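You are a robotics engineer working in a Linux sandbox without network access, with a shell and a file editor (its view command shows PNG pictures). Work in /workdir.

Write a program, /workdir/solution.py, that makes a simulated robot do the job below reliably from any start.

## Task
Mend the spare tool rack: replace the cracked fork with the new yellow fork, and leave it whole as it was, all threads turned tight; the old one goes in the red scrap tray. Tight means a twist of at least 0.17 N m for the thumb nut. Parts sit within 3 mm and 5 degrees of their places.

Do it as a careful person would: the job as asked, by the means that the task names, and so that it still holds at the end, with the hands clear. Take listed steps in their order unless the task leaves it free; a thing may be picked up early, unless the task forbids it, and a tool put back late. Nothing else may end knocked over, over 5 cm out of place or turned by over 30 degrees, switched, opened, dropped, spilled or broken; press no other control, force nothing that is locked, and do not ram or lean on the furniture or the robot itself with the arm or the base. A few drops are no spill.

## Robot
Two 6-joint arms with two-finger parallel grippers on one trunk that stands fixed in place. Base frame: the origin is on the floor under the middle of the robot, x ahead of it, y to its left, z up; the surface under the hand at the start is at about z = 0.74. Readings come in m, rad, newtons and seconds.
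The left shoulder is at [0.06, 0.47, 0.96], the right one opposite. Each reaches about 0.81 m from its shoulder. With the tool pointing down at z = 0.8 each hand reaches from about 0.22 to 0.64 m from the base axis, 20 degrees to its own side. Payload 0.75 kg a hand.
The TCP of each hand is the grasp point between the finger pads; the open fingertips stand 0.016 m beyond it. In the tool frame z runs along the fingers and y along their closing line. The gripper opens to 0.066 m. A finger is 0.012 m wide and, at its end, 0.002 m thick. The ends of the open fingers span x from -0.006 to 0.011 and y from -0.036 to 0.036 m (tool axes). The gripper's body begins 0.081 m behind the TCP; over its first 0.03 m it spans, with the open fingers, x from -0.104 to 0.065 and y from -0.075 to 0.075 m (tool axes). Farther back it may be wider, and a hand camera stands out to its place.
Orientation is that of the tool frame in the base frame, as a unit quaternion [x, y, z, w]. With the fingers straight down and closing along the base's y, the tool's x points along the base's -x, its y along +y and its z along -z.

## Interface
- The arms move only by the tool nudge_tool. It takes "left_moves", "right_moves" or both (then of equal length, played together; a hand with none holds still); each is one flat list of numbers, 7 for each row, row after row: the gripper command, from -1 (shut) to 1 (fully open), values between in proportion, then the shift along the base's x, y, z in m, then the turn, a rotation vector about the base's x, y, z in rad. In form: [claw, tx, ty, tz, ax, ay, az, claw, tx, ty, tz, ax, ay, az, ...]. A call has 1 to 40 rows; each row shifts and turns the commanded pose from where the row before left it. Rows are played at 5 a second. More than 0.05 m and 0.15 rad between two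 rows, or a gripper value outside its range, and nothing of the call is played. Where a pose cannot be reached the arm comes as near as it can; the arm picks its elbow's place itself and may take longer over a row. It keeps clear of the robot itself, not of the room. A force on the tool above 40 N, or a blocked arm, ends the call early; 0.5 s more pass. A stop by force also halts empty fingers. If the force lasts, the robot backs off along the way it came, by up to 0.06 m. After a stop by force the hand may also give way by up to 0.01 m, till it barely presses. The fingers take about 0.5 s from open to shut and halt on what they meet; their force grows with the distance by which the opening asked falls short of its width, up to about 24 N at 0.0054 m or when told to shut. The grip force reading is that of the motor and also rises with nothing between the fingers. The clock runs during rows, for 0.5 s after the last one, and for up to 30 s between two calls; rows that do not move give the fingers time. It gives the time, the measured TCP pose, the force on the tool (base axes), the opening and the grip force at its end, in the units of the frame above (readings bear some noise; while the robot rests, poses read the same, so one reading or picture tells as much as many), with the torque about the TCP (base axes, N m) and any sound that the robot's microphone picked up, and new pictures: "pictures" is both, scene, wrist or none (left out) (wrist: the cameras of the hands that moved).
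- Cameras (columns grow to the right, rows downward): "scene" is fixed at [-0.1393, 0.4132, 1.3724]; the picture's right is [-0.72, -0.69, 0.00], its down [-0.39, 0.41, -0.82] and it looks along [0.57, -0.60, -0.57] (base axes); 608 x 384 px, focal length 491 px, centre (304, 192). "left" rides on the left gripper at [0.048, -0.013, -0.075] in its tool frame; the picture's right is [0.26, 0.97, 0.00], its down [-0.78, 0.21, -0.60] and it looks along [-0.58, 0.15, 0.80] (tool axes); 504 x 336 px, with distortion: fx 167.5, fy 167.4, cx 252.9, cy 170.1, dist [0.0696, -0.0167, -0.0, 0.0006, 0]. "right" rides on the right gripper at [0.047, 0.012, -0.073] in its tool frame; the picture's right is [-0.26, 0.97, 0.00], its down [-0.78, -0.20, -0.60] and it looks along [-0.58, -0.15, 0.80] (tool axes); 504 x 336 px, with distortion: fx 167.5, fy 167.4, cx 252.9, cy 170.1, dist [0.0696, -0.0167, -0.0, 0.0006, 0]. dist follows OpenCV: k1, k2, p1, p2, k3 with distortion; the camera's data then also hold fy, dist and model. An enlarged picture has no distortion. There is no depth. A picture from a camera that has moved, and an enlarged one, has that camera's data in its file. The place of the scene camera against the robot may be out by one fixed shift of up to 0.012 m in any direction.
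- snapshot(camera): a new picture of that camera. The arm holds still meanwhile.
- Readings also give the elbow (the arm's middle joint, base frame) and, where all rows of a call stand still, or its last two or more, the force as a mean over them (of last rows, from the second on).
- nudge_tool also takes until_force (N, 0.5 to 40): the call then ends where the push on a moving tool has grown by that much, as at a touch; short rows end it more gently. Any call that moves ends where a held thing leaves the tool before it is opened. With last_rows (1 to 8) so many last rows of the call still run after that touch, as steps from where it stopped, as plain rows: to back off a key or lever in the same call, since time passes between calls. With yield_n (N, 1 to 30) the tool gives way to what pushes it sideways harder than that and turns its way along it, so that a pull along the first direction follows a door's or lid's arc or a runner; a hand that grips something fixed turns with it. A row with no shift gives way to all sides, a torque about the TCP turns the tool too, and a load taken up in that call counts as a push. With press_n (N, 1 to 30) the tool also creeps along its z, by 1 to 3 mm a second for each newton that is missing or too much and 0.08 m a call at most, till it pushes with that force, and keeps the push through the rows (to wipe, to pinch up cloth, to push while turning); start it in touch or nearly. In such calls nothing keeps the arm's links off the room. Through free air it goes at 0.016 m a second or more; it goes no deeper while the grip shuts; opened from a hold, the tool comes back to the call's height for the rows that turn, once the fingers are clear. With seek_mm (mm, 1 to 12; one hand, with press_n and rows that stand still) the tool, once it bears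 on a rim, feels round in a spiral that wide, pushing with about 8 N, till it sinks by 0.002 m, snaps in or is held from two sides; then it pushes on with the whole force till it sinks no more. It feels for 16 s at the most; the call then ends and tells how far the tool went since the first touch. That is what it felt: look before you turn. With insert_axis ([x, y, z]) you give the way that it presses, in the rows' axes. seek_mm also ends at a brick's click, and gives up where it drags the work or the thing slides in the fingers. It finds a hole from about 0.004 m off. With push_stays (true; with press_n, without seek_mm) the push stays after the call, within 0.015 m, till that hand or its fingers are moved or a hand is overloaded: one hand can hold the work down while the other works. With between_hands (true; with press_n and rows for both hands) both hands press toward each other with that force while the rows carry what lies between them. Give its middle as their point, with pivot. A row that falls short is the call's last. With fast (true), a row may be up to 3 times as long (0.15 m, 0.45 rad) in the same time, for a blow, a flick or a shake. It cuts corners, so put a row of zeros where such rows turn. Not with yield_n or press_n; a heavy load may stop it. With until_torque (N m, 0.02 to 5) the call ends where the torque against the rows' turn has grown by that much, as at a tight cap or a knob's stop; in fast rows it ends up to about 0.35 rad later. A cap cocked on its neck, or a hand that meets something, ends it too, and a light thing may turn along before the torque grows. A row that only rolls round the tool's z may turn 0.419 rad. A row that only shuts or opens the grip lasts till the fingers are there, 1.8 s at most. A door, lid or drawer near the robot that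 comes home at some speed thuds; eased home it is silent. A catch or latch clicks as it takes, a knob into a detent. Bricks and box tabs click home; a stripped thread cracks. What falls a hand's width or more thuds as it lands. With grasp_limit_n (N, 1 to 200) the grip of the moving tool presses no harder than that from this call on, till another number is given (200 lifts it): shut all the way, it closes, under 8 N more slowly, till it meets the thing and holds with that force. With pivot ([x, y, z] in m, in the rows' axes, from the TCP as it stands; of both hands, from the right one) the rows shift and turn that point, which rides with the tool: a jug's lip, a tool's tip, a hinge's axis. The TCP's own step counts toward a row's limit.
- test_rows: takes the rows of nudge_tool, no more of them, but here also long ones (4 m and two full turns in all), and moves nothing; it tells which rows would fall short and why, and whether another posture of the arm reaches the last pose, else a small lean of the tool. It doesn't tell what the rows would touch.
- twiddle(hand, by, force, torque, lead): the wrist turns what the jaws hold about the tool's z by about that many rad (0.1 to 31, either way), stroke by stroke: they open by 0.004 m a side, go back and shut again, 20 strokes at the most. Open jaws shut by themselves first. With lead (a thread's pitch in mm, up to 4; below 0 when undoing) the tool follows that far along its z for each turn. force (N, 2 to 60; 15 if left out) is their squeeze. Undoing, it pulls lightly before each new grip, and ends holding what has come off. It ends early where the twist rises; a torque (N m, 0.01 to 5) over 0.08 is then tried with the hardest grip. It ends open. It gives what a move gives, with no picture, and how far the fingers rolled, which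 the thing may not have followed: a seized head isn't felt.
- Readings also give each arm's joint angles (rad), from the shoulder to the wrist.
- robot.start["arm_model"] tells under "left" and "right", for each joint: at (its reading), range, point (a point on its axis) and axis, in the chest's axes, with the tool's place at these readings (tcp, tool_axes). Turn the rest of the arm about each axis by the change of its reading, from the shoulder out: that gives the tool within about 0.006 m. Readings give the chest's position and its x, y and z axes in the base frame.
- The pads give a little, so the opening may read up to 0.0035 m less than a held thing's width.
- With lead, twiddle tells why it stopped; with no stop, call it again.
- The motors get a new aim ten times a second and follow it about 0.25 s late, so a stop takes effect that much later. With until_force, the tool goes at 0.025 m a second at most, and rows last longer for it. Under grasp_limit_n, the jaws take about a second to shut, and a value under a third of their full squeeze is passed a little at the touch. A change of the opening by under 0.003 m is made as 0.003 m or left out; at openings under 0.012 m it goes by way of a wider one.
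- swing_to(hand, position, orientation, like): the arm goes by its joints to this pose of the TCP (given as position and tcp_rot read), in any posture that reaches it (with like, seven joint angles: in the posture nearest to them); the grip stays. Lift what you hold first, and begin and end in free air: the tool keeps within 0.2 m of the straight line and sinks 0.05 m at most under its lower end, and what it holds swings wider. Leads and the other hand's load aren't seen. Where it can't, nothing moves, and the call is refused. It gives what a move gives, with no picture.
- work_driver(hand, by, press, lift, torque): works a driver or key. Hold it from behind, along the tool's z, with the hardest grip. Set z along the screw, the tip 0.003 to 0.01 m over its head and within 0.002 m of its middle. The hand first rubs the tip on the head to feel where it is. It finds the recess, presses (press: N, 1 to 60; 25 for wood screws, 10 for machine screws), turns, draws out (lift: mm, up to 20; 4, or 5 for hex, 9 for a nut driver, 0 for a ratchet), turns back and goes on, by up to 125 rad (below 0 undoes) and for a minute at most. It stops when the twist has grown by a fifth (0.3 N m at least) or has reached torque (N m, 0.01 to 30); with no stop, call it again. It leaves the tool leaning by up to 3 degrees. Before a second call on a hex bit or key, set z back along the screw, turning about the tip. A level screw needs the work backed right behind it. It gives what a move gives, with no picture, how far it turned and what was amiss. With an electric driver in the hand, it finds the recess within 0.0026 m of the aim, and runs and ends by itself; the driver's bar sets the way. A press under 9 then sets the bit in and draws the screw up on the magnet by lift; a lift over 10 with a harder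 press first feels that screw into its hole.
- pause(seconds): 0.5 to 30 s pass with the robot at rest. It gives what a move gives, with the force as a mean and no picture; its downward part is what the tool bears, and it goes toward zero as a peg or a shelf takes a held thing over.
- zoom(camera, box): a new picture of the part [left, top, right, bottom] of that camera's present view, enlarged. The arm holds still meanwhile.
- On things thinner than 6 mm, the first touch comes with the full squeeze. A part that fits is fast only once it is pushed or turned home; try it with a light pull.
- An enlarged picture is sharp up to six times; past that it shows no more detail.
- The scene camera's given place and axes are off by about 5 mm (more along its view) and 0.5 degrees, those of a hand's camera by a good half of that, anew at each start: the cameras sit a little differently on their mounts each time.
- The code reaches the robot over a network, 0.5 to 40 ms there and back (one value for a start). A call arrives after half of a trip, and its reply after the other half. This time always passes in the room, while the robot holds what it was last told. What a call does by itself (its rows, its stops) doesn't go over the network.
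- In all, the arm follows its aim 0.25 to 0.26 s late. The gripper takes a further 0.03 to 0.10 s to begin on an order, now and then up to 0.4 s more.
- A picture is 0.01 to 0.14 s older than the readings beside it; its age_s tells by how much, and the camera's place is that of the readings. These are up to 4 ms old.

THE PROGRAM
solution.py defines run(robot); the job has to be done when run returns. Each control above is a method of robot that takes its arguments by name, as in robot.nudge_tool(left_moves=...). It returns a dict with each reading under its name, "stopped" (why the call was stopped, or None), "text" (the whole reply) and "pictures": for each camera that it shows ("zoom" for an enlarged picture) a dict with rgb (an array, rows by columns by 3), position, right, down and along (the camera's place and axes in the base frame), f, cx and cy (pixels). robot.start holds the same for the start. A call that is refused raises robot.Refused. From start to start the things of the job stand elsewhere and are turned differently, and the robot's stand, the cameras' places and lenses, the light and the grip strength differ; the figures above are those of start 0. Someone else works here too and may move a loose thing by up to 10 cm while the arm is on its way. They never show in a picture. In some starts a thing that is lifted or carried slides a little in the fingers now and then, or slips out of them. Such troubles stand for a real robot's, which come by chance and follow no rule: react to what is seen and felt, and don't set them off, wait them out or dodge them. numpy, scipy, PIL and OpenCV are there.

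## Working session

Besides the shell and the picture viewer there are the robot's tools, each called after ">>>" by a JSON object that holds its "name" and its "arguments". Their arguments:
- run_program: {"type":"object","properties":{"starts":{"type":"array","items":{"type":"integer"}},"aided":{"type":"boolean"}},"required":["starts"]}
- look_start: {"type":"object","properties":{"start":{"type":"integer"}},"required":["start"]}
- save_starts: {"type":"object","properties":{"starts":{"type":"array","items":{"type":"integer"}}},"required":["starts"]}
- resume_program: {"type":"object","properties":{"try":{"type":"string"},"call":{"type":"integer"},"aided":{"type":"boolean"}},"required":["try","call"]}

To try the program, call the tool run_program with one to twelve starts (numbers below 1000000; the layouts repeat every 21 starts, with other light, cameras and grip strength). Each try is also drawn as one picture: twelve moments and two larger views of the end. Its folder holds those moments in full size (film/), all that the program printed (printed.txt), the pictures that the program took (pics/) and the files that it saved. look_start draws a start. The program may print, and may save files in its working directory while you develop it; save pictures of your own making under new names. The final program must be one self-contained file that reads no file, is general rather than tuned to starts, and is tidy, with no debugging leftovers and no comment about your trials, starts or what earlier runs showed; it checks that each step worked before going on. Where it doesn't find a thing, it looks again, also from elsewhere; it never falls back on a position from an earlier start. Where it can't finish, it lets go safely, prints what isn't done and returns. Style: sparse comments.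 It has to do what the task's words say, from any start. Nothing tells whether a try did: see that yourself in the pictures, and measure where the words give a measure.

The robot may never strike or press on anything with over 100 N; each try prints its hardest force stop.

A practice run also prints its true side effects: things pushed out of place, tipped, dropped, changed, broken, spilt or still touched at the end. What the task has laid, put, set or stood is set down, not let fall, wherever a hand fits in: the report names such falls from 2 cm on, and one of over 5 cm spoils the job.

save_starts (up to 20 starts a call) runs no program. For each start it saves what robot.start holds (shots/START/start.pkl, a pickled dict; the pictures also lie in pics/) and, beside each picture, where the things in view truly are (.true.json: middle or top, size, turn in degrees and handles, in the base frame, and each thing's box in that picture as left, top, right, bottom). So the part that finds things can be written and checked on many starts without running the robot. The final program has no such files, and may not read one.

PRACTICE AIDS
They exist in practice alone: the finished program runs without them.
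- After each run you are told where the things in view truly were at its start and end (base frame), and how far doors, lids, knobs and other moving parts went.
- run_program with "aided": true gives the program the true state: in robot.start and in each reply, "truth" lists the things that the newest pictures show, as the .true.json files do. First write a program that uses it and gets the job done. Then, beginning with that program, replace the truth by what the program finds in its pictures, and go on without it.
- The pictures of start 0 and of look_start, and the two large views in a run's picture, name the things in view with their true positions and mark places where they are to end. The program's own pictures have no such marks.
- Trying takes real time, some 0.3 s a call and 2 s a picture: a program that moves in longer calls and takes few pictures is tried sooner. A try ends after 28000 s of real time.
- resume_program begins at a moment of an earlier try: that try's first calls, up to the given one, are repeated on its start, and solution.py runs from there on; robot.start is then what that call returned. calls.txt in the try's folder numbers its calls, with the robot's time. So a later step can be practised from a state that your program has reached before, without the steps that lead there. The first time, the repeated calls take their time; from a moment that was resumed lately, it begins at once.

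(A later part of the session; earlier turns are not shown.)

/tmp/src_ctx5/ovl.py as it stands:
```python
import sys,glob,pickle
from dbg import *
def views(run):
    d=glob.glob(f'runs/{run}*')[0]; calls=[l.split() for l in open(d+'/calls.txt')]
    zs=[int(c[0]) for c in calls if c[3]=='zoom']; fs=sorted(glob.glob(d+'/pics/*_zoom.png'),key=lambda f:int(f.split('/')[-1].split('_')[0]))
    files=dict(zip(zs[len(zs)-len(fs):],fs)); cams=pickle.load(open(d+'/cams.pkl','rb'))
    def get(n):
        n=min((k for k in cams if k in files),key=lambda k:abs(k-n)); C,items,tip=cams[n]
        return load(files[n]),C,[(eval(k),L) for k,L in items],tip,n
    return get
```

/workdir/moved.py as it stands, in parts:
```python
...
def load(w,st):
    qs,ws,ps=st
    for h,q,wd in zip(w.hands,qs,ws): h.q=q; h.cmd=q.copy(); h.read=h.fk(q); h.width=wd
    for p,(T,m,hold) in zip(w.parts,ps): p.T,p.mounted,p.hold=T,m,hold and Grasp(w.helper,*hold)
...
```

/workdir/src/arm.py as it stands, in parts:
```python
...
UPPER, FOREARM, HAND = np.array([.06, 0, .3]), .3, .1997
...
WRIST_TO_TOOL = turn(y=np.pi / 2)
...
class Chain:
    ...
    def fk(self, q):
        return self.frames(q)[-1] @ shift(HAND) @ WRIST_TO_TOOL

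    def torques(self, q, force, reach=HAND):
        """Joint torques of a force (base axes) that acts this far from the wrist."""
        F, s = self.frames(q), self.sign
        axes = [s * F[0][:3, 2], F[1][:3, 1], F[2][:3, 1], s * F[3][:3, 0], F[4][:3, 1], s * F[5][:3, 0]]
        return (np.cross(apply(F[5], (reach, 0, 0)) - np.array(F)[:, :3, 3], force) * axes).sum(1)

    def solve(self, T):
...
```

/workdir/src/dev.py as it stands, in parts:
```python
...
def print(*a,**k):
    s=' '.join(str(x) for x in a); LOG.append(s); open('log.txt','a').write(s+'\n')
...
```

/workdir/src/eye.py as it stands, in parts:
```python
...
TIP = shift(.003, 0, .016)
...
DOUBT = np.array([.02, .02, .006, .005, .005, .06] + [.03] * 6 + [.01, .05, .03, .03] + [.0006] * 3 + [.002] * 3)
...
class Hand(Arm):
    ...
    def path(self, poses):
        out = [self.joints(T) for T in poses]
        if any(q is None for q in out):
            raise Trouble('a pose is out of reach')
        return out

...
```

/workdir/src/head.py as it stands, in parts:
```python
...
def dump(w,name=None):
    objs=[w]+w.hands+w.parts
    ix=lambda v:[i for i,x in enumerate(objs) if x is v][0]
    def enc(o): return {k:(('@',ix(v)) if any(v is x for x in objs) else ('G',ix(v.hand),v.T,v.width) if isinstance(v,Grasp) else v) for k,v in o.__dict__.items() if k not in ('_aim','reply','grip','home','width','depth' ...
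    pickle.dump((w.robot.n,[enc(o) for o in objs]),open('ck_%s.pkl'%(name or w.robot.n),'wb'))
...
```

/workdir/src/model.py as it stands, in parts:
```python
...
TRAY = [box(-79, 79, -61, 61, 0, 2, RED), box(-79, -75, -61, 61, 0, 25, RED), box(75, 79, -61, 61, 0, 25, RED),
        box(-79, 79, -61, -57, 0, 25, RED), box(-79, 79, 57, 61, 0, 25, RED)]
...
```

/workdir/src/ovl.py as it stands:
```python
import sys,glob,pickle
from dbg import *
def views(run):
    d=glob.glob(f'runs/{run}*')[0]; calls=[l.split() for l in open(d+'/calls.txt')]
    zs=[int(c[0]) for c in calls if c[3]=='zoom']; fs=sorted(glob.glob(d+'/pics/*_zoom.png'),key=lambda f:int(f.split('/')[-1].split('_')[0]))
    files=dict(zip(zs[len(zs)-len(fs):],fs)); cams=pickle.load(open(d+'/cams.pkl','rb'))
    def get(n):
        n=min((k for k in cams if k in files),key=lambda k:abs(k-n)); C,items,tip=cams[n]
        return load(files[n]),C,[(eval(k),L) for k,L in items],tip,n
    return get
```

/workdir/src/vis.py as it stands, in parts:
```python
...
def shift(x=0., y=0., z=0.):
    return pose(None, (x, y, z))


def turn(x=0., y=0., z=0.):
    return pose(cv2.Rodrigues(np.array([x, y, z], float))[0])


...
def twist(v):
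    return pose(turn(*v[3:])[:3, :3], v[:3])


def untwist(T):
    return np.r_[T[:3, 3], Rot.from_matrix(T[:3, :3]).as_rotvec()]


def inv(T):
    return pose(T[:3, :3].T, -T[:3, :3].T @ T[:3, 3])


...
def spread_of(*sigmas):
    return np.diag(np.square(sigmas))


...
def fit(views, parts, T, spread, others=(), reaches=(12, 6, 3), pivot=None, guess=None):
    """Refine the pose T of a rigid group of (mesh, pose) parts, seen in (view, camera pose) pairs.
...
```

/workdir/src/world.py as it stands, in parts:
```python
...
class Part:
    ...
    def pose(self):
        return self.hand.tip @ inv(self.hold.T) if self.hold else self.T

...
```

View /workdir/pics/a.png

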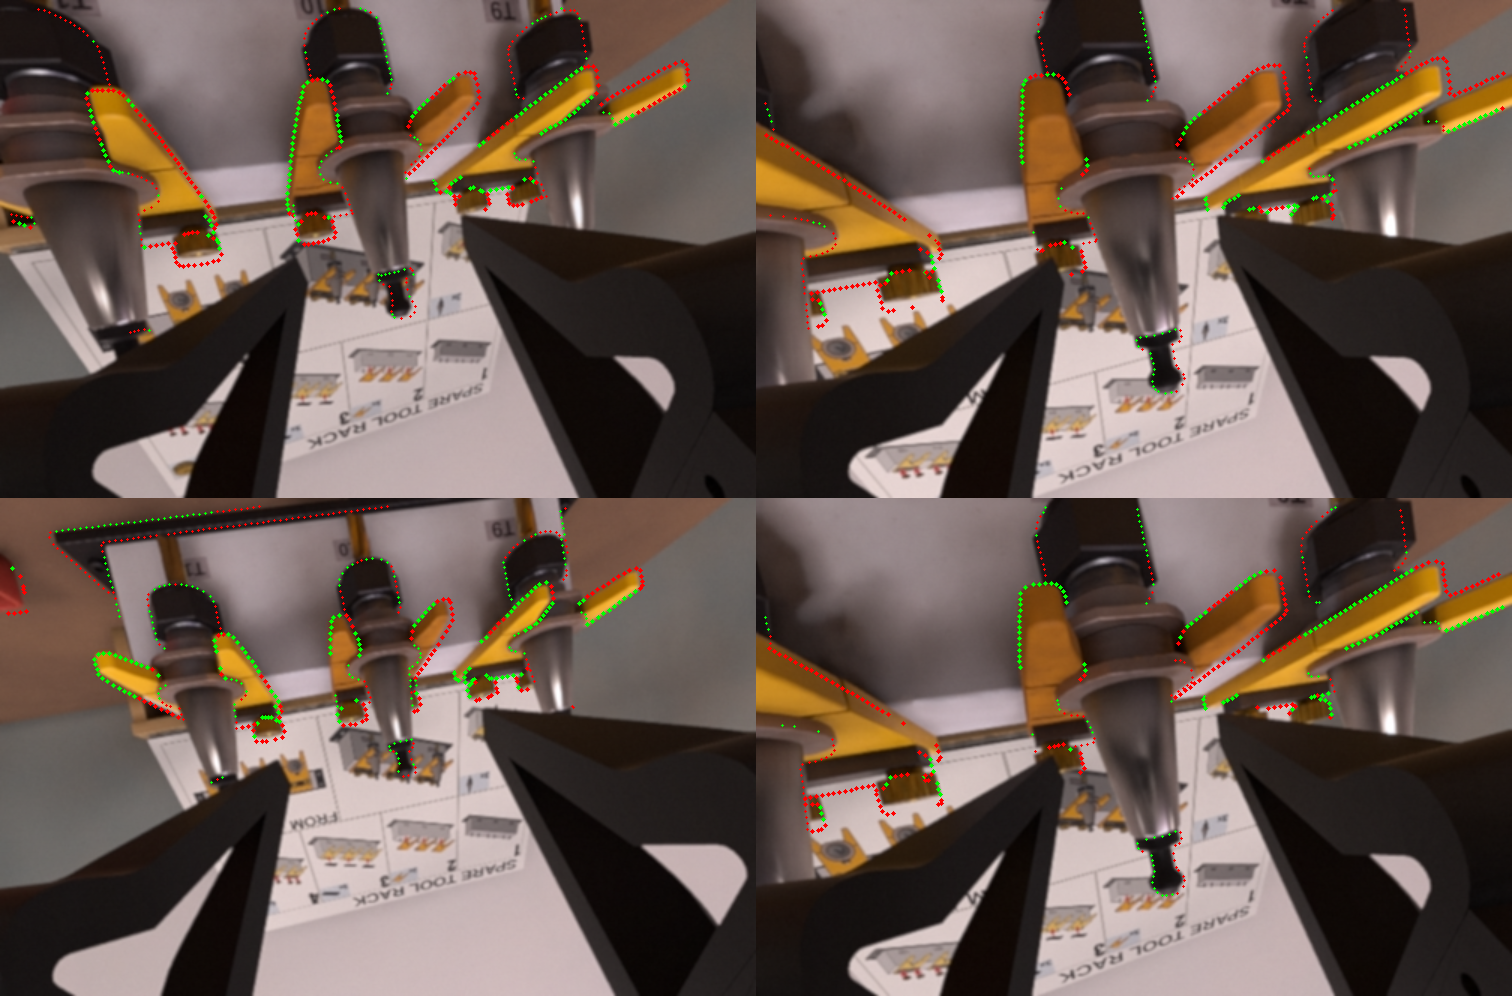

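```bash
cd /workdir; cat > resid.py <<'E'
import sys,re; sys.path.insert(0,'src')
from ovl import *
np.set_printoptions(precision=1,suppress=True,linewidth=170)
run=sys.argv[1]; get=views(run); d=glob.glob(f'runs/{run}*')[0]
looks=[(int(m[1]),float(m[2])) for m in re.finditer(r'look (\d+) (\S+)',open(d+'/log.txt').read())]
for n,sh in looks[:int(sys.argv[2])]:
    v,C,items,tip,k=get(n)
    parts=[it for it in items[:-6] if it[0] not in TRAY and it[1][2,3]>-.05 and it[1][0,3]>-.1]
    G,share,_=fit([(v,C)],parts,np.eye(4),spread_of(*[.005]*3,*[.02]*3),items[-6:],(12,6,3,3),C)
    D=untwist(inv(C)@inv(G)@C); E=untwist(inv(tip)@inv(G)@tip)
    print(n,'%.2f -> %.2f'%(sh,share),'cam',D[:3]*1000,np.degrees(D[3:]),'tip',E[:3]*1000,'at',tip[:3,3]*1000, 'mount',(inv(tip)@C)[:3,3]*1000)
E
OMP_NUM_THREADS=1 python3 resid.py 056_start165 60
```

```text
10 0.79 -> 0.77 cam [0.7 0.3 0.1] [ 0.  -0.2 -0. ] tip [-0.1  0.4 -0. ] at [-181.1   25.3   71.8] mount [ 42.4  -9.9 -90.7]
13 0.78 -> 0.78 cam [0.1 1.  1. ] [ 0.3 -0.  -0. ] tip [-1.   0.3  0.4] at [-101.    73.9  133.8] mount [ 42.4  -9.9 -90.7]
16 0.72 -> 0.73 cam [-0.9  0.5 -0.1] [ 0.2  0.2 -0. ] tip [-0.2 -0.6 -0.3] at [-165.8   30.5   72.6] mount [ 42.4  -9.9 -90.7]
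19 0.77 -> 0.81 cam [-0.1  1.1 -0.3] [0.2 0.1 0. ] tip [-0.4  0.2 -0.7] at [-101.    73.8  135. ] mount [ 42.4  -9.9 -90.7]
22 0.77 -> 0.77 cam [ 1.7  0.4 -0.1] [ 0.1 -0.2 -0.1] tip [ 0.2  1.3 -0.3] at [-137.    23.8  132.6] mount [ 42.4  -9.9 -90.7]
32 0.63 -> 0.65 cam [0.  1.4 0.5] [ 0.3  0.  -0.1] tip [-0.9 -0.2 -0.2] at [-166.9  -21.8   78.8] mount [ 45.5  12.5 -91.9]
35 0.73 -> 0.74 cam [-0.1 -0.4 -0.4] [-0.1  0.  -0.1] tip [ 0.4  0.  -0.2] at [-103.1  -75.2  133. ] mount [ 45.5  12.5 -91.9]
38 0.55 -> 0.68 cam [ 2.7  1.6 -1.5] [ 0.2 -0.2 -0.7] tip [-0.6  2.  -2. ] at [-163.9  -31.    72.9] mount [ 45.5  12.5 -91.9]
41 0.68 -> 0.75 cam [-1.3  1.7  0.1] [ 0.4  0.1 -0.1] tip [-0.5 -1.3 -0.7] at [-138.9  -24.2  132.5] mount [ 45.5  12.5 -91.9]
44 0.68 -> 0.76 cam [-0.2  1.7  0.3] [ 0.5 -0.2 -0.2] tip [-0.6 -0.7 -0.4] at [-101.8  -76.6  131.8] mount [ 45.5  12.5 -91.9]
122 0.50 -> 0.66 cam [ 1.7  1.2 -1.8] [ 0.1  0.1 -0.9] tip [-0.2  1.7 -2.1] at [-104.8  -21.2   54. ] mount [ 45.5  12.5 -91.9]
124 0.50 -> 0.66 cam [ 1.6  0.9 -1.3] [ 0.1  0.1 -0.6] tip [-0.2  1.6 -1.5] at [-104.5  -20.9   54.9] mount [ 45.5  12.5 -91.9]
129 0.40 -> 0.66 cam [ 2.1 -0.4 -3.3] [-1.  -0.2 -1.2] tip [ 0.3  1.6 -3.2] at [-68.3  -6.4  32.4] mount [ 45.5  12.5 -91.9]
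131 0.39 -> 0.64 cam [ 1.9 -0.6 -3.2] [-1.  -0.  -1.1] tip [ 0.3  1.7 -3. ] at [-68.   -6.2  32.7] mount [ 45.5  12.5 -91.9]
138 0.61 -> 0.73 cam [-1.3  2.1  0.2] [ 0.4  0.4 -0.4] tip [-1.  -1.  -0.8] at [-164.3  -31.    72.2] mount [ 45.5  12.5 -91.9]
141 0.58 -> 0.71 cam [ 2.1  0.7 -1.6] [ 0.2 -0.1 -0.4] tip [ 0.2  1.9 -1.6] at [-164.7  -31.    72.9] mount [ 45.5  12.5 -91.9]
145 0.53 -> 0.63 cam [ 1.5  0.7 -1.4] [ 0.1  0.  -0.5] tip [ 0.1  1.4 -1.4] at [-103.9  -24.4   51.8] mount [ 45.5  12.5 -91.9]
151 0.41 -> 0.63 cam [ 1.6 -0.7 -2.8] [-1. -0. -1.] tip [ 0.3  1.4 -2.6] at [-68.5  -6.2  31.2] mount [ 45.5  12.5 -91.9]
153 0.42 -> 0.65 cam [ 1.5 -0.2 -2.5] [-0.9 -0.  -1.1] tip [-0.1  1.2 -2.7] at [-68.4  -5.5  31.2] mount [ 45.5  12.5 -91.9]
165 0.65 -> 0.77 cam [ 1.4  1.7 -0.1] [ 0.4 -0.1  0. ] tip [-0.3  1.3 -0.8] at [-191.    21.2  128.5] mount [ 42.4  -9.9 -90.7]
196 0.51 -> 0.64 cam [-0.4  2.6 -0.3] [ 0.5 -0.1 -0.3] tip [-0.9 -1.  -1.4] at [-10.6   8.1  71.5] mount [ 45.5  12.5 -91.9]
199 0.47 -> 0.77 cam [ 0.9  3.2 -0.9] [ 0.7 -0.4 -0.6] tip [-0.8 -0.2 -2.1] at [-6.8 15.4 37.3] mount [ 45.5  12.5 -91.9]
201 0.50 -> 0.71 cam [ 1.1  2.4 -1. ] [ 0.6 -0.4 -0.5] tip [-0.4  0.1 -1.7] at [-6.2 15.8 37.9] mount [ 45.5  12.5 -91.9]
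332 0.72 -> 0.82 cam [-0.2  1.3 -0.7] [0.3 0.  0.1] tip [-0.1 -0.1 -1.1] at [ -6.5 -30.1  76.6] mount [ 45.5  12.5 -91.9]
338 0.66 -> 0.74 cam [-0.5  1.6 -0.4] [0.6 0.2 0.3] tip [-0.1 -0.1 -0.8] at [ -3.5 -25.8  41.5] mount [ 45.5  12.5 -91.9]
499 0.54 -> 0.74 cam [ 1.1  2.7 -0. ] [ 0.8 -0.4 -0.3] tip [-0.9  0.1 -1. ] at [-31.6   2.2  73.6] mount [ 45.5  12.5 -91.9]
503 0.55 -> 0.82 cam [ 1.1  2.6 -0.4] [ 0.9 -0.4 -0.4] tip [-0.4  0.1 -1.1] at [-13.    1.   43.7] mount [ 45.5  12.5 -91.9]
507 0.62 -> 0.88 cam [ 0.8  1.8 -0.4] [ 0.8 -0.4 -0.3] tip [ 0.1 -0.  -0.8] at [ 0.   0.8 22.5] mount [ 45.5  12.5 -91.9]
524 0.59 -> 0.79 cam [ 0.6  2.3 -0. ] [ 0.9 -0.3 -0.3] tip [-0.4 -0.1 -0.7] at [-14.4   0.2  40.5] mount [ 45.5  12.5 -91.9]
528 0.60 -> 0.86 cam [ 0.7  1.9 -0.4] [ 0.8 -0.4 -0.3] tip [ 0.1 -0.1 -0.7] at [ 0.7 -0.  22.6] mount [ 45.5  12.5 -91.9]
563 0.58 -> 0.74 cam [ 1.5  1.7 -0. ] [ 0.6 -0.5 -0.2] tip [-0.5  0.5 -0.6] at [-36.8   0.   65.1] mount [ 45.5  12.5 -91.9]
567 0.63 -> 0.75 cam [1.2 1.5 0. ] [ 0.7 -0.4 -0.3] tip [-0.2  0.3 -0.3] at [-18.1   1.5  35.7] mount [ 45.5  12.5 -91.9]
572 0.64 -> 0.83 cam [ 0.6  1.3 -0.6] [ 0.6 -0.4 -0.2] tip [ 0.3 -0.1 -0.8] at [-4.6  0.1 13.6] mount [ 45.5  12.5 -91.9]
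648 0.67 -> 0.71 cam [ 0.7 -1.  -0.5] [-0.5 -0.2 -0.2] tip [ 0.2  0.4 -0.3] at [-5.5  0.8 54. ] mount [ 45.5  12.5 -91.9]
653 0.65 -> 0.69 cam [ 0.6 -1.1 -0.7] [-0.7 -0.2 -0.1] tip [ 0.2  0.3 -0.5] at [-5.8 -1.1 40.7] mount [ 45.5  12.5 -91.9]
679 0.55 -> 0.74 cam [-1.1  2.4 -0.2] [ 0.9  0.2 -0. ] tip [-0.1 -0.9 -0.9] at [-6.  -0.8 38.7] mount [ 45.5  12.5 -91.9]
712 0.60 -> 0.66 cam [0.7 1.1 0.3] [ 0.5 -0.3 -0.1] tip [-0.3  0.1 -0.1] at [-0.7 -2.4 55.8] mount [ 45.5  12.5 -91.9]
718 0.62 -> 0.68 cam [-2.2  2.5  0.6] [1.1 0.6 0.2] tip [-0.3 -1.2 -0.2] at [-0.7 -0.1 43.8] mount [ 45.5  12.5 -91.9]
737 0.57 -> 0.69 cam [-2.9  2.5  0.3] [0.9 0.7 0.3] tip [-0.3 -1.7 -0.5] at [-0.4  0.2 43.7] mount [ 45.5  12.5 -91.9]
757 0.60 -> 0.76 cam [-1.8  2.3  0.1] [0.9 0.5 0.1] tip [-0.2 -1.1 -0.6] at [ 1.   0.3 37. ] mount [ 45.5  12.5 -91.9]
798 0.59 -> 0.70 cam [-0.9  1.8 -1.2] [ 0.2  0.1 -0.5] tip [-0.1 -0.9 -1.8] at [-0.3 19.6 54.8] mount [ 45.5  12.5 -91.9]
803 0.62 -> 0.68 cam [-0.8  2.2 -0.5] [ 0.6  0.4 -0.4] tip [-0.5 -0.3 -1.2] at [-0.2 23.3 44.6] mount [ 45.5  12.5 -91.9]
826 0.67 -> 0.72 cam [0.4 1.5 0. ] [ 0.4 -0.  -0.2] tip [-0.6  0.2 -0.5] at [-11.3   7.6  70.4] mount [ 45.5  12.5 -91.9]
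829 0.63 -> 0.70 cam [-0.3  0.5 -0.7] [ 0.   0.2 -0.2] tip [ 0.1 -0.  -0.9] at [-6.2 13.2 44.3] mount [ 45.5  12.5 -91.9]
1007 0.69 -> 0.71 cam [-1.1 -0.8 -0.2] [-0.3  0.3  0.1] tip [ 0.5 -0.5  0.1] at [ -1.3 -22.4  58.6] mount [ 45.5  12.5 -91.9]
1014 0.70 -> 0.71 cam [-0.8 -0.6 -0. ] [-0.2  0.3 -0. ] tip [ 0.2 -0.2  0.1] at [  1.4 -21.2  44.9] mount [ 45.5  12.5 -91.9]
1032 0.71 -> 0.70 cam [-1.  -0.8  0.2] [-0.3  0.4 -0. ] tip [ 0.2 -0.3  0.4] at [ -1.  -22.1  42.8] mount [ 45.5  12.5 -91.9]
1058 0.72 -> 0.75 cam [-1.4 -0.4  0.2] [-0.1  0.4  0.1] tip [ 0.3 -0.5  0.3] at [ -6.2 -28.4  76.8] mount [ 45.5  12.5 -91.9]
1067 0.70 -> 0.69 cam [-1.4  0.1 -0.7] [ 0.   0.7 -0.1] tip [ 0.4 -0.1 -0.6] at [ -3.6 -25.3  47.4] mount [ 45.5  12.5 -91.9]
1253 0.61 -> 0.58 cam [ 0.6 -0.2  0.2] [ 0.1  0.2 -0.2] tip [-0.1  1.   0.3] at [-241.   -18.2   56.8] mount [ 45.5  12.5 -91.9]
1291 0.47 -> 0.53 cam [ 1.3  0.8 -1.1] [ 0.2 -0.  -0.5] tip [ 0.   1.2 -1.2] at [-116.6    2.6   22.4] mount [ 45.5  12.5 -91.9]
1293 0.49 -> 0.52 cam [ 1.5  0.7 -0.9] [ 0.2 -0.  -0.5] tip [-0.   1.3 -1. ] at [-116.4    2.9   22.8] mount [ 45.5  12.5 -91.9]
1325 0.63 -> 0.71 cam [-1.3  1.9 -0.5] [0.5 0.3 0.2] tip [-0.3 -0.8 -1.1] at [-101.1   -5.5   81.3] mount [ 45.5  12.5 -91.9]
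1331 0.52 -> 0.71 cam [ 0.7  1.2 -1. ] [ 0.2  0.1 -0. ] tip [-0.3  0.9 -1.3] at [-140.3    2.    28.4] mount [ 45.5  12.5 -91.9]
1352 0.60 -> 0.67 cam [ 0.2  1.8 -0.8] [ 0.4 -0.   0.1] tip [-0.3  0.1 -1.4] at [-96.3  -5.6  77.7] mount [ 45.5  12.5 -91.9]
1358 0.54 -> 0.71 cam [ 0.5  1.1 -1.2] [ 0.2  0.1 -0.1] tip [ 0.1  0.7 -1.5] at [-134.2  -12.1   28.6] mount [ 45.5  12.5 -91.9]
1379 0.59 -> 0.63 cam [-0.4  1.7 -0.3] [0.4 0.1 0. ] tip [-0.4 -0.3 -1. ] at [-76.6  -6.4  75.2] mount [ 45.5  12.5 -91.9]
1385 0.57 -> 0.65 cam [-0.3  0.6 -1.8] [ 0.1  0.3 -0.1] tip [ 0.6  0.3 -1.8] at [-121.4    0.9   26.4] mount [ 45.5  12.5 -91.9]
1401 0.55 -> 0.63 cam [ 0.1  1.8 -0.4] [ 0.5 -0.   0.1] tip [-0.5 -0.  -1.1] at [-79.6  -6.6  80.7] mount [ 45.5  12.5 -91.9]
1425 0.59 -> 0.65 cam [-0.5  1.4 -0. ] [0.4 0.1 0.1] tip [-0.3 -0.5 -0.5] at [-76.5  -4.8  82.8] mount [ 45.5  12.5 -91.9]
```

```bash
cd /workdir; OMP_NUM_THREADS=1 python3 resid.py 056_start156 40
```

```text
10 0.73 -> 0.76 cam [ 0.5  1.4 -0.1] [ 0.3 -0.3  0.5] tip [-0.6  0.3 -0.7] at [-174.3   25.2   72.7] mount [ 46.4 -13.4 -92.9]
13 0.87 -> 0.87 cam [-0.2  0.9  0.2] [0.2 0.  0. ] tip [-0.6  0.  -0.2] at [-67.9  31.1 145.8] mount [ 46.4 -13.4 -92.9]
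16 0.79 -> 0.79 cam [ 0.5 -0.1  0.4] [ 0.1 -0.1  0. ] tip [-0.   0.3  0.5] at [-103.4   75.2  132.5] mount [ 46.4 -13.4 -92.9]
19 0.70 -> 0.72 cam [-1.3 -0.1 -0.2] [-0.   0.2  0.2] tip [-0.1 -0.9 -0.1] at [-164.4   31.1   73.2] mount [ 46.4 -13.4 -92.9]
22 0.80 -> 0.78 cam [-0.5  0.4  0.1] [0.2 0.  0.3] tip [-0.2 -0.3  0. ] at [-101.    73.3  137. ] mount [ 46.4 -13.4 -92.9]
32 0.81 -> 0.81 cam [-0.8  0.6  0.7] [0.2 0.2 0.1] tip [-0.4 -0.7  0.4] at [-166.   -30.9   72.6] mount [ 43.6  14.2 -93.4]
35 0.90 -> 0.91 cam [-0.2  1.4  0.8] [ 0.4 -0.   0.2] tip [-0.9 -0.5  0.1] at [-100.5  -72.7  134.7] mount [ 43.6  14.2 -93.4]
38 0.86 -> 0.87 cam [-1.7  0.3  0.1] [ 0.1  0.3 -0.1] tip [ 0.1 -1.2  0. ] at [-163.7  -32.2   73.8] mount [ 43.6  14.2 -93.4]
41 0.91 -> 0.92 cam [-0.3  1.1  0.6] [0.3 0.  0. ] tip [-0.6 -0.4  0. ] at [-100.8  -74.8  133.1] mount [ 43.6  14.2 -93.4]
44 0.77 -> 0.89 cam [-1.4  0.2 -0.1] [0.2 0.  0.1] tip [ 0.6 -1.2 -0. ] at [-103.   -76.5  130.8] mount [ 43.6  14.2 -93.4]
114 0.79 -> 0.84 cam [-0.8 -0.3 -0.3] [-0.1  0.3 -0. ] tip [ 0.2 -0.1 -0.1] at [-104.8  -19.3   56.8] mount [ 43.6  14.2 -93.4]
121 0.70 -> 0.81 cam [-0.8 -1.2 -0.2] [-0.6  0.5 -0.1] tip [0.1 0.  0. ] at [-71.   -5.3  30.2] mount [ 43.6  14.2 -93.4]
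138 0.69 -> 0.75 cam [1.5 1.4 0.5] [ 0.3 -0.1 -0.1] tip [-0.6  1.5 -0.2] at [-194.2   19.5  130.5] mount [ 46.4 -13.4 -92.9]
171 0.83 -> 0.88 cam [-0.6  2.   1.1] [0.8 0.1 0.1] tip [-0.8 -0.5  0.3] at [-9.8  9.7 72.2] mount [ 43.6  14.2 -93.4]
174 0.78 -> 0.84 cam [0.3 2.3 0.6] [ 1.  -0.1 -0.1] tip [-0.6  0.  -0.1] at [-6.9 15.  39. ] mount [ 43.6  14.2 -93.4]
365 0.86 -> 0.88 cam [0.4 1.1 0.4] [ 0.4 -0.1 -0.1] tip [-0.5  0.   0. ] at [-12.7 -23.3  74.3] mount [ 43.6  14.2 -93.4]
369 0.88 -> 0.89 cam [0.1 0.5 0.4] [ 0.3 -0.   0.1] tip [-0.2 -0.   0.2] at [ -7.6 -23.3  39.1] mount [ 43.6  14.2 -93.4]
540 0.84 -> 0.86 cam [0.3 1.2 0.5] [ 0.4 -0.1 -0.1] tip [-0.5 -0.1 -0. ] at [-33.6  -0.2  71.8] mount [ 43.6  14.2 -93.4]
544 0.86 -> 0.88 cam [0.4 1.2 0.4] [ 0.5 -0.2 -0.1] tip [-0.3  0.   0. ] at [-13.7   0.4  42.9] mount [ 43.6  14.2 -93.4]
548 0.87 -> 0.91 cam [0.3 1.1 0.1] [ 0.5 -0.2 -0.1] tip [-0.  -0.  -0.1] at [ 0.6 -0.3 21.6] mount [ 43.6  14.2 -93.4]
588 0.83 -> 0.83 cam [0.4 0.4 0.2] [ 0.2 -0.1 -0. ] tip [-0.2  0.1  0. ] at [-37.9   1.5  65. ] mount [ 43.6  14.2 -93.4]
592 0.84 -> 0.88 cam [0.3 0.9 0.1] [ 0.4 -0.2 -0.1] tip [-0.2 -0.1 -0.1] at [-18.6   1.8  34.4] mount [ 43.6  14.2 -93.4]
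596 0.92 -> 0.97 cam [0.3 1.  0.1] [ 0.6 -0.2 -0.1] tip [ 0.1 -0.1 -0.1] at [-4.7  0.1 13.8] mount [ 43.6  14.2 -93.4]
673 0.81 -> 0.72 cam [0.6 1.6 0.6] [ 0.7 -0.3 -0.2] tip [-0.6 -0.1  0. ] at [-4.9 -0.6 53.7] mount [ 43.6  14.2 -93.4]
677 0.86 -> 0.68 cam [0.5 1.  0.6] [ 0.6 -0.2 -0.1] tip [-0.2  0.1  0.3] at [-4.7 -0.5 43.5] mount [ 43.6  14.2 -93.4]
705 0.83 -> 0.85 cam [-0.3  0.8  0.2] [0.4 0.1 0. ] tip [-0.1 -0.2 -0.1] at [-4.5 -0.4 39. ] mount [ 43.6  14.2 -93.4]
745 0.82 -> 0.83 cam [-0.6  1.   0.6] [0.4 0.2 0.1] tip [-0.3 -0.3  0.3] at [ 0.  -0.3 54.9] mount [ 43.6  14.2 -93.4]
754 0.90 -> 0.86 cam [-0.1  0.6  0.5] [0.4 0.1 0.1] tip [-0.1 -0.   0.3] at [-1.6  0.2 40.8] mount [ 43.6  14.2 -93.4]
769 0.86 -> 0.84 cam [-0.4  0.8  0.5] [0.4 0.2 0.1] tip [-0.2 -0.1  0.2] at [ 0.7  0.7 45.1] mount [ 43.6  14.2 -93.4]
793 0.83 -> 0.87 cam [-0.3  0.8  0.6] [ 0.4  0.1 -0. ] tip [-0.3 -0.1  0.3] at [ 2.7  1.1 40.9] mount [ 43.6  14.2 -93.4]
837 0.82 -> 0.82 cam [-0.   1.  -0.4] [ 0.4 -0.1  0.1] tip [ 0.1 -0.2 -0.6] at [-0.1 20.6 57.3] mount [ 43.6  14.2 -93.4]
841 0.81 -> 0.76 cam [ 0.5  1.5 -0.5] [ 0.6 -0.3  0.2] tip [ 0.1 -0.  -0.8] at [-0.5 20.6 43.4] mount [ 43.6  14.2 -93.4]
863 0.75 -> 0.78 cam [-0.   1.4  0.7] [ 0.6 -0.   0. ] tip [-0.6 -0.2  0.2] at [-8.8 11.2 73.8] mount [ 43.6  14.2 -93.4]
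869 0.73 -> 0.82 cam [ 0.8  2.1 -0.9] [ 0.7 -0.5  0.1] tip [ 0.1 -0.  -1.3] at [-5.3 15.6 46. ] mount [ 43.6  14.2 -93.4]
1076 0.78 -> 0.77 cam [0.2 1.1 0.5] [ 0.5 -0.1  0. ] tip [-0.4 -0.   0.2] at [  1.6 -21.8  56.5] mount [ 43.6  14.2 -93.4]
1079 0.79 -> 0.77 cam [0.1 0.8 0.3] [0.4 0.  0. ] tip [-0.2  0.1  0.1] at [  1.2 -22.4  41.6] mount [ 43.6  14.2 -93.4]
1099 0.80 -> 0.81 cam [-0.2  0.5  0.5] [0.3 0.  0.1] tip [-0.2 -0.2  0.3] at [  1.4 -20.9  45.9] mount [ 43.6  14.2 -93.4]
1119 0.84 -> 0.86 cam [-0.1  0.9  0.4] [0.4 0.  0. ] tip [-0.4 -0.1  0.1] at [-15.4 -23.1  74.4] mount [ 43.6  14.2 -93.4]
1126 0.85 -> 0.85 cam [-0.4  0.5  0.3] [0.3 0.1 0.1] tip [-0.1 -0.3  0.1] at [ -7.4 -24.2  45.5] mount [ 43.6  14.2 -93.4]
1314 0.63 -> 0.65 cam [ 0.5 -0.5  0.9] [ 0.1  0.  -0.1] tip [-0.2  0.6  1.1] at [-239.1  -23.3   59.6] mount [ 43.6  14.2 -93.4]
```

```bash
cd /workdir; ls -d runs/04[5-9]* runs/05* | while read d; do [ -f $d/cams.pkl ] && echo -n "$(basename $d) "; done; echo; cat > extract.py <<'E'
import sys,re; sys.path.insert(0,'src')
from ovl import *
from arm import *
import os
for d in sys.argv[1:]:
    run=os.path.basename(d); get=views(run)
    looks=[(int(m[1]),float(m[2])) for m in re.finditer(r'look (\d+) (\S+)',open(d+'/log.txt').read())]
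    out=[]
    nominal={}
    ck=sorted(glob.glob(d+'/ck_*.pkl'))
    for n,sh in looks:
        try: v,C,items,tip,k=get(n)
        except Exception as e: continue
        if k!=n: continue
        mount=inv(tip)@C; name='left' if mount[1,3]<0 else 'right'
        keep=lambda it: it[0] not in TRAY and it[1][2,3]>-.003 and it[1][0,3]>-.09 and np.linalg.norm(it[1][:3,3]-tip[:3,3])>0 and abs(it[1][1,3])<.15 and abs(it[1][:3,:3]-np.eye(3)).max()<1e-6
        parts=[it for it in items[:-6] if keep(it)]; others=[it for it in items if not keep(it) or any(it is j for j in items[-6:])]
        G,share,left=fit([(v,C)],parts,np.eye(4),spread_of(*[.005]*3,*[.02]*3),others,(12,6,3,3),tip)
        out.append(dict(n=n,name=name,sh=sh,share=share,tip=tip,seen=inv(G)@tip,left=left,mount=mount,pic=v.T))
    pickle.dump(out,open(f'/tmp/ex_{run}.pkl','wb')); print(run,len(out),flush=True)
E
(OMP_NUM_THREADS=1 python3 extract.py runs/056* runs/050*[0-3] > /tmp/ex1.txt 2>&1 &); OMP_NUM_THREADS=1 python3 extract.py runs/050*[4-9] ; sleep 20; cat /tmp/ex1.txt
```

```text
045_start116 045_start117 045_start118 045_start119 045_start120 045_start121 045_start122 045_start123 045_start124 045_start125 046_start124 047_start116 048_start122 049_start128 049_start129 049_start130 049_start131 049_start132 049_start133 049_start134 049_start135 049_start136 049_start137 049_start138 049_start142 050_start130 050_start131 050_start135 050_start136 050_start139 050_start140 050_start141 050_start143 050_start144 050_start145 050_start146 050_start147 051_start143 052_start143 053_start143 054_start143 056_start156 056_start165 
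050_start135 44
050_start136 44
050_start139 16
050_start144 71
050_start145 47
050_start146 47
050_start147 52
056_start156 51
056_start165 60
050_start130 15
050_start131 49
050_start140 47
050_start141 47
050_start143 30
```

```bash
cd /workdir; (OMP_NUM_THREADS=1 python3 extract.py runs/049*12[89] runs/049*13[0-3] > /tmp/ex1.txt 2>&1 &); OMP_NUM_THREADS=1 python3 extract.py runs/049*13[4-8] runs/049*142; cat > batch.py <<'E'
import sys,glob,pickle; sys.path.insert(0,'src')
from eye import *
from scipy.optimize import least_squares
np.set_printoptions(precision=1,suppress=True,linewidth=190)
import re
def nominal(run,name):
    import json
    s=run.split('start')[1]
    c=json.load(open(f'runs/{run}/pics/000_{name}.json'))
    return c
NOM={'left':pose(np.array([[.26,.97,0],[-.78,.21,-.6],[-.58,.15,.8]]).T,(.048,-.013,-.075)),'right':pose(np.array([[-.26,.97,0],[-.78,-.2,-.6],[-.58,-.15,.8]]).T,(.047,.012,-.073))}
def model(ch,q,x,base):
    give=np.r_[0,x[12:16],0]*ch.torques(q,(0,0,-1),.1)
    qq=q+x[6:12]+give; s=ch.sign
    steps=[turn(y=qq[1]),shift(*(UPPER+x[22:25]))@turn(y=qq[2]-np.pi/2),shift(FOREARM+x[25],x[26],x[27])@turn(x=s*qq[3]),turn(y=qq[4]),turn(x=s*qq[5])]
    T=pose(None,ch.shoulder)@turn(z=s*qq[0])
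    for st in steps: T=T@st
    return twist(x[:6])@base@T@shift(HAND)@WRIST_TO_TOOL@TIP@twist(x[16:22])
B=np.r_[DOUBT[:16]]
MODELS={'M0':np.r_[B,[1e-7]*12],'tool':np.r_[B,[.002]*3,[.006]*3,[1e-7]*6],'links':np.r_[B,[1e-7]*6,[.003]*6],'both':np.r_[B,[.002]*3,[.006]*3,[.003]*6]}
for f in sorted(glob.glob('/tmp/ex_*.pkl')):
    run=f[8:-4]; data=pickle.load(open(f,'rb'))
    recs=[]
    S=open(f'runs/{run}/servo.pkl','rb')
    try:
        while 1: recs.append(pickle.load(S))
    except EOFError: pass
    for name in ('left','right'):
        D=[d for d in data if d['name']==name and d['share']>.55]
        if len(D)<25: continue
        ch=Chain(name)
        # nominal mount from a reading just before a picture
        Ms=[]
        for d in D:
            r=[r for r in recs if r['name']==name and r['n']==d['n']-2]
            if r: Ms.append(untwist(inv(ch.fk(r[0]['q']))@d['pic']))
        M=twist(np.median(Ms,0))
        qs=[ch.solve(d['pic']@inv(M)) for d in D]
        base=level_=D[0]['seen']@inv(ch.fk(qs[0])@TIP); base=shift(*base[:3,3])@turn(z=np.arctan2(base[1,0],base[0,0]))
        line=f'{run} {name} n{len(D)} sh {np.mean([d["sh"] for d in D]):.2f}/{np.mean([d["share"] for d in D]):.2f}'
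        Ws=[np.linalg.cholesky(np.linalg.inv(d['left']+np.diag(np.r_[[.0004]*3,[.002]*3]**2))).T for d in D]
        for key,sig in MODELS.items():
            sig=sig.copy(); sig[:6]=[.05,.05,.05,.01,.01,.1]
            E=lambda z:np.array([untwist(inv(d['seen'])@model(ch,q,z*sig,base)) for d,q in zip(D,qs)])
            res=lambda z:np.r_[np.concatenate([W@e for W,e in zip(Ws,E(z))]),z]
            z=np.zeros(28)
            for _ in range(3):
                r0=res(z); J=np.array([(res(z+1e-3*e)-r0)/1e-3 for e in np.eye(28)]).T; z=z-np.linalg.lstsq(J,r0,rcond=None)[0]
            e=E(z); line+=f' | {key} chi {np.mean(res(z)[:-28]**2):.2f} rms {1000*np.sqrt(np.mean(e[:,:3]**2)*3):.2f}'
            if key=='tool': tl=(z*sig)[16:22]
        print(line,tl[:3]*1000,np.degrees(tl[3:]),flush=True)
E
sleep 5; OMP_NUM_THREADS=1 timeout 500 python3 batch.py
```

```text
049_start134 32
049_start135 48
049_start136 26
049_start137 47
049_start138 39
049_start142 46
049_start129 right n30 sh 0.68/0.75 | M0 chi 1.30 rms 1.16 | tool chi 0.84 rms 1.05 | links chi 1.16 rms 1.07 | both chi 0.78 rms 0.97 [ 1.   0.4 -0.7] [-0.2  0.5 -0. ]
049_start130 right n39 sh 0.79/0.82 | M0 chi 0.36 rms 0.70 | tool chi 0.24 rms 0.70 | links chi 0.33 rms 0.73 | both chi 0.22 rms 0.69 [ 0.6 -0.3 -2. ] [-0.2  0.1 -0.2]
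049_start131 left n32 sh 0.80/0.85 | M0 chi 0.71 rms 0.96 | tool chi 0.55 rms 0.73 | links chi 0.66 rms 0.81 | both chi 0.52 rms 0.68 [-0.5  0.7 -1.8] [ 0.2  0.4 -0.1]
049_start133 right n52 sh 0.67/0.72 | M0 chi 0.58 rms 0.77 | tool chi 0.46 rms 0.73 | links chi 0.56 rms 0.75 | both chi 0.45 rms 0.70 [ 0.   0.5 -1.8] [-0.3  0.2 -0.1]
049_start134 right n26 sh 0.73/0.79 | M0 chi 0.84 rms 1.03 | tool chi 0.71 rms 0.92 | links chi 0.78 rms 1.06 | both chi 0.70 rms 0.94 [ 0.6  0.5 -1.7] [-0.1  0.   0. ]
049_start135 right n42 sh 0.74/0.78 | M0 chi 0.53 rms 0.80 | tool chi 0.31 rms 0.73 | links chi 0.51 rms 0.79 | both chi 0.30 rms 0.71 [-0.1  0.3 -1.6] [-0.1  0.5  0.1]
049_start137 right n41 sh 0.69/0.74 | M0 chi 0.55 rms 0.88 | tool chi 0.44 rms 0.79 | links chi 0.47 rms 0.83 | both chi 0.42 rms 0.79 [ 0.1 -0.2 -2.3] [-0.2  0.1  0.1]
049_start138 right n33 sh 0.67/0.81 | M0 chi 0.87 rms 1.14 | tool chi 0.75 rms 1.05 | links chi 0.81 rms 1.09 | both chi 0.69 rms 0.99 [-0.2 -0.8 -1.7] [-0.3  0.2  0. ]
049_start142 left n42 sh 0.73/0.78 | M0 chi 0.78 rms 1.00 | tool chi 0.45 rms 0.75 | links chi 0.68 rms 0.95 | both chi 0.41 rms 0.74 [ 0.5  1.3 -1.1] [-0.2  0.2 -0.1]
050_start131 left n43 sh 0.78/0.84 | M0 chi 0.52 rms 0.80 | tool chi 0.39 rms 0.68 | links chi 0.43 rms 0.72 | both chi 0.37 rms 0.67 [ 0.1  0.4 -2.2] [ 0.1  0.3 -0.1]
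050_start135 right n38 sh 0.72/0.77 | M0 chi 0.60 rms 0.88 | tool chi 0.42 rms 0.77 | links chi 0.58 rms 0.87 | both chi 0.41 rms 0.76 [-0.2  0.4 -1.5] [-0.1  0.5  0.1]
050_start136 left n38 sh 0.66/0.73 | M0 chi 0.64 rms 1.08 | tool chi 0.52 rms 0.88 | links chi 0.59 rms 0.95 | both chi 0.51 rms 0.85 [-0.7  0.9 -1.4] [-0.   0.2  0. ]
050_start140 left n41 sh 0.74/0.81 | M0 chi 0.74 rms 0.99 | tool chi 0.45 rms 0.74 | links chi 0.71 rms 0.97 | both chi 0.43 rms 0.74 [ 0.8 -0.2 -2. ] [0.4 0.3 0.1]
050_start141 left n41 sh 0.73/0.78 | M0 chi 0.60 rms 1.12 | tool chi 0.40 rms 0.87 | links chi 0.56 rms 1.06 | both chi 0.39 rms 0.89 [-0.1 -1.2 -2.1] [0.1 0.1 0.1]
050_start144 right n65 sh 0.70/0.75 | M0 chi 0.67 rms 0.73 | tool chi 0.43 rms 0.69 | links chi 0.67 rms 0.73 | both chi 0.42 rms 0.69 [-0.2  0.  -1.5] [-0.4  0.6 -0.1]
050_start145 left n41 sh 0.73/0.79 | M0 chi 0.60 rms 0.91 | tool chi 0.37 rms 0.71 | links chi 0.54 rms 0.89 | both chi 0.36 rms 0.72 [ 0.2 -1.1 -2.5] [ 0.2 -0.2 -0. ]
050_start146 left n40 sh 0.74/0.80 | M0 chi 0.62 rms 0.89 | tool chi 0.47 rms 0.69 | links chi 0.58 rms 0.80 | both chi 0.47 rms 0.70 [-0.7  0.7 -1.9] [ 0.2 -0.1  0. ]
050_start147 right n46 sh 0.77/0.81 | M0 chi 0.47 rms 0.81 | tool chi 0.36 rms 0.73 | links chi 0.39 rms 0.77 | both chi 0.35 rms 0.74 [ 0.1  0.1 -2.3] [-0.2 -0.1  0. ]
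056_start156 right n45 sh 0.80/0.83 | M0 chi 0.67 rms 0.80 | tool chi 0.42 rms 0.72 | links chi 0.64 rms 0.79 | both chi 0.41 rms 0.72 [ 0.2  0.6 -1.6] [-0.2  0.4  0.1]
056_start165 right n54 sh 0.59/0.71 | M0 chi 1.09 rms 1.10 | tool chi 0.91 rms 1.15 | links chi 1.07 rms 1.11 | both chi 0.90 rms 1.12 [-0.3 -0.7 -2.3] [-0.2  0.5 -0.1]
```

```bash
cd /workdir; cat > /tmp/focal.py <<'E'
import sys,re; sys.path.insert(0,'src')
from ovl import *
import os
np.set_printoptions(precision=2,suppress=True,linewidth=170)
for run in sys.argv[1:]:
    get=views(run); D=pickle.load(open(f'/tmp/ex_{run}.pkl','rb')); name=max(('left','right'),key=lambda n:sum(d['name']==n for d in D))
    D=[d for d in D if d['name']==name][:14:2]
    line=run+' '+name
    for df,dc in [(0,(0,0)),(-.03,(0,0)),(-.015,(0,0)),(.015,(0,0)),(.03,(0,0)),(0,(5,0)),(0,(-5,0)),(0,(0,5)),(0,(0,-5))]:
        sh=[]
        for d in D:
            v,C,items,tip,k=get(d['n']); v.f*=1+df; v.c=v.c+dc
            keep=lambda it: it[0] not in TRAY and it[1][2,3]>-.003 and it[1][0,3]>-.09 and abs(it[1][1,3])<.15 and abs(it[1][:3,:3]-np.eye(3)).max()<1e-6
            parts=[it for it in items[:-6] if keep(it)]; others=[it for it in items if not keep(it) or any(it is j for j in items[-6:])]
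            sh.append(fit([(v,C)],parts,np.eye(4),spread_of(*[.005]*3,*[.02]*3),others,(12,6,3,3),tip)[1])
        line+=f' | {df} {dc} {np.mean(sh):.2f}'
    print(line,flush=True)
E
(OMP_NUM_THREADS=1 python3 /tmp/focal.py 049_start129 049_start133 050_start136 > /tmp/f1.txt &) ; OMP_NUM_THREADS=1 python3 /tmp/focal.py 056_start165 056_start156 049_start138; sleep 10; cat /tmp/f1.txt; cat runs/056_start165/pics/000_right.json; echo; cat runs/056_start156/pics/000_right.json
```

```text
056_start165 right | 0 (0, 0) 0.68 | -0.03 (0, 0) 0.67 | -0.015 (0, 0) 0.68 | 0.015 (0, 0) 0.68 | 0.03 (0, 0) 0.64 | 0 (5, 0) 0.66 | 0 (-5, 0) 0.66 | 0 (0, 5) 0.63 | 0 (0, -5) 0.68
056_start156 right | 0 (0, 0) 0.85 | -0.03 (0, 0) 0.84 | -0.015 (0, 0) 0.85 | 0.015 (0, 0) 0.85 | 0.03 (0, 0) 0.83 | 0 (5, 0) 0.84 | 0 (-5, 0) 0.82 | 0 (0, 5) 0.84 | 0 (0, -5) 0.85
049_start138 right | 0 (0, 0) 0.80 | -0.03 (0, 0) 0.79 | -0.015 (0, 0) 0.79 | 0.015 (0, 0) 0.80 | 0.03 (0, 0) 0.74 | 0 (5, 0) 0.78 | 0 (-5, 0) 0.79 | 0 (0, 5) 0.77 | 0 (0, -5) 0.80
049_start129 right | 0 (0, 0) 0.82 | -0.03 (0, 0) 0.76 | -0.015 (0, 0) 0.81 | 0.015 (0, 0) 0.82 | 0.03 (0, 0) 0.82 | 0 (5, 0) 0.79 | 0 (-5, 0) 0.79 | 0 (0, 5) 0.79 | 0 (0, -5) 0.81
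049_start133 right | 0 (0, 0) 0.73 | -0.03 (0, 0) 0.71 | -0.015 (0, 0) 0.73 | 0.015 (0, 0) 0.73 | 0.03 (0, 0) 0.73 | 0 (5, 0) 0.71 | 0 (-5, 0) 0.72 | 0 (0, 5) 0.72 | 0 (0, -5) 0.73
050_start136 left | 0 (0, 0) 0.72 | -0.03 (0, 0) 0.73 | -0.015 (0, 0) 0.73 | 0.015 (0, 0) 0.71 | 0.03 (0, 0) 0.71 | 0 (5, 0) 0.73 | 0 (-5, 0) 0.69 | 0 (0, 5) 0.72 | 0 (0, -5) 0.74
{"position": [0.275, -0.7129, 1.1338], "right": [0.2567, 0.9664, 0.017], "down": [0.7887, -0.2196, 0.5744], "along": [0.5587, -0.134, -0.8185], "f": 167.5, "cx": 252.9, "cy": 170.1, "fy": 167.4, "dist": [0.0696, -0.0167, -0.0, 0.0006, 0], "model": "radial", "age_s": 0.043}
{"position": [0.2804, -0.1196, 1.0873], "right": [0.2537, 0.9672, -0.0087], "down": [0.7802, -0.1993, 0.5929], "along": [0.5717, -0.1572, -0.8053], "f": 167.5, "cx": 252.9, "cy": 170.1, "fy": 167.4, "dist": [0.0696, -0.0167, -0.0, 0.0006, 0], "model": "radial", "age_s": 0.04}
```

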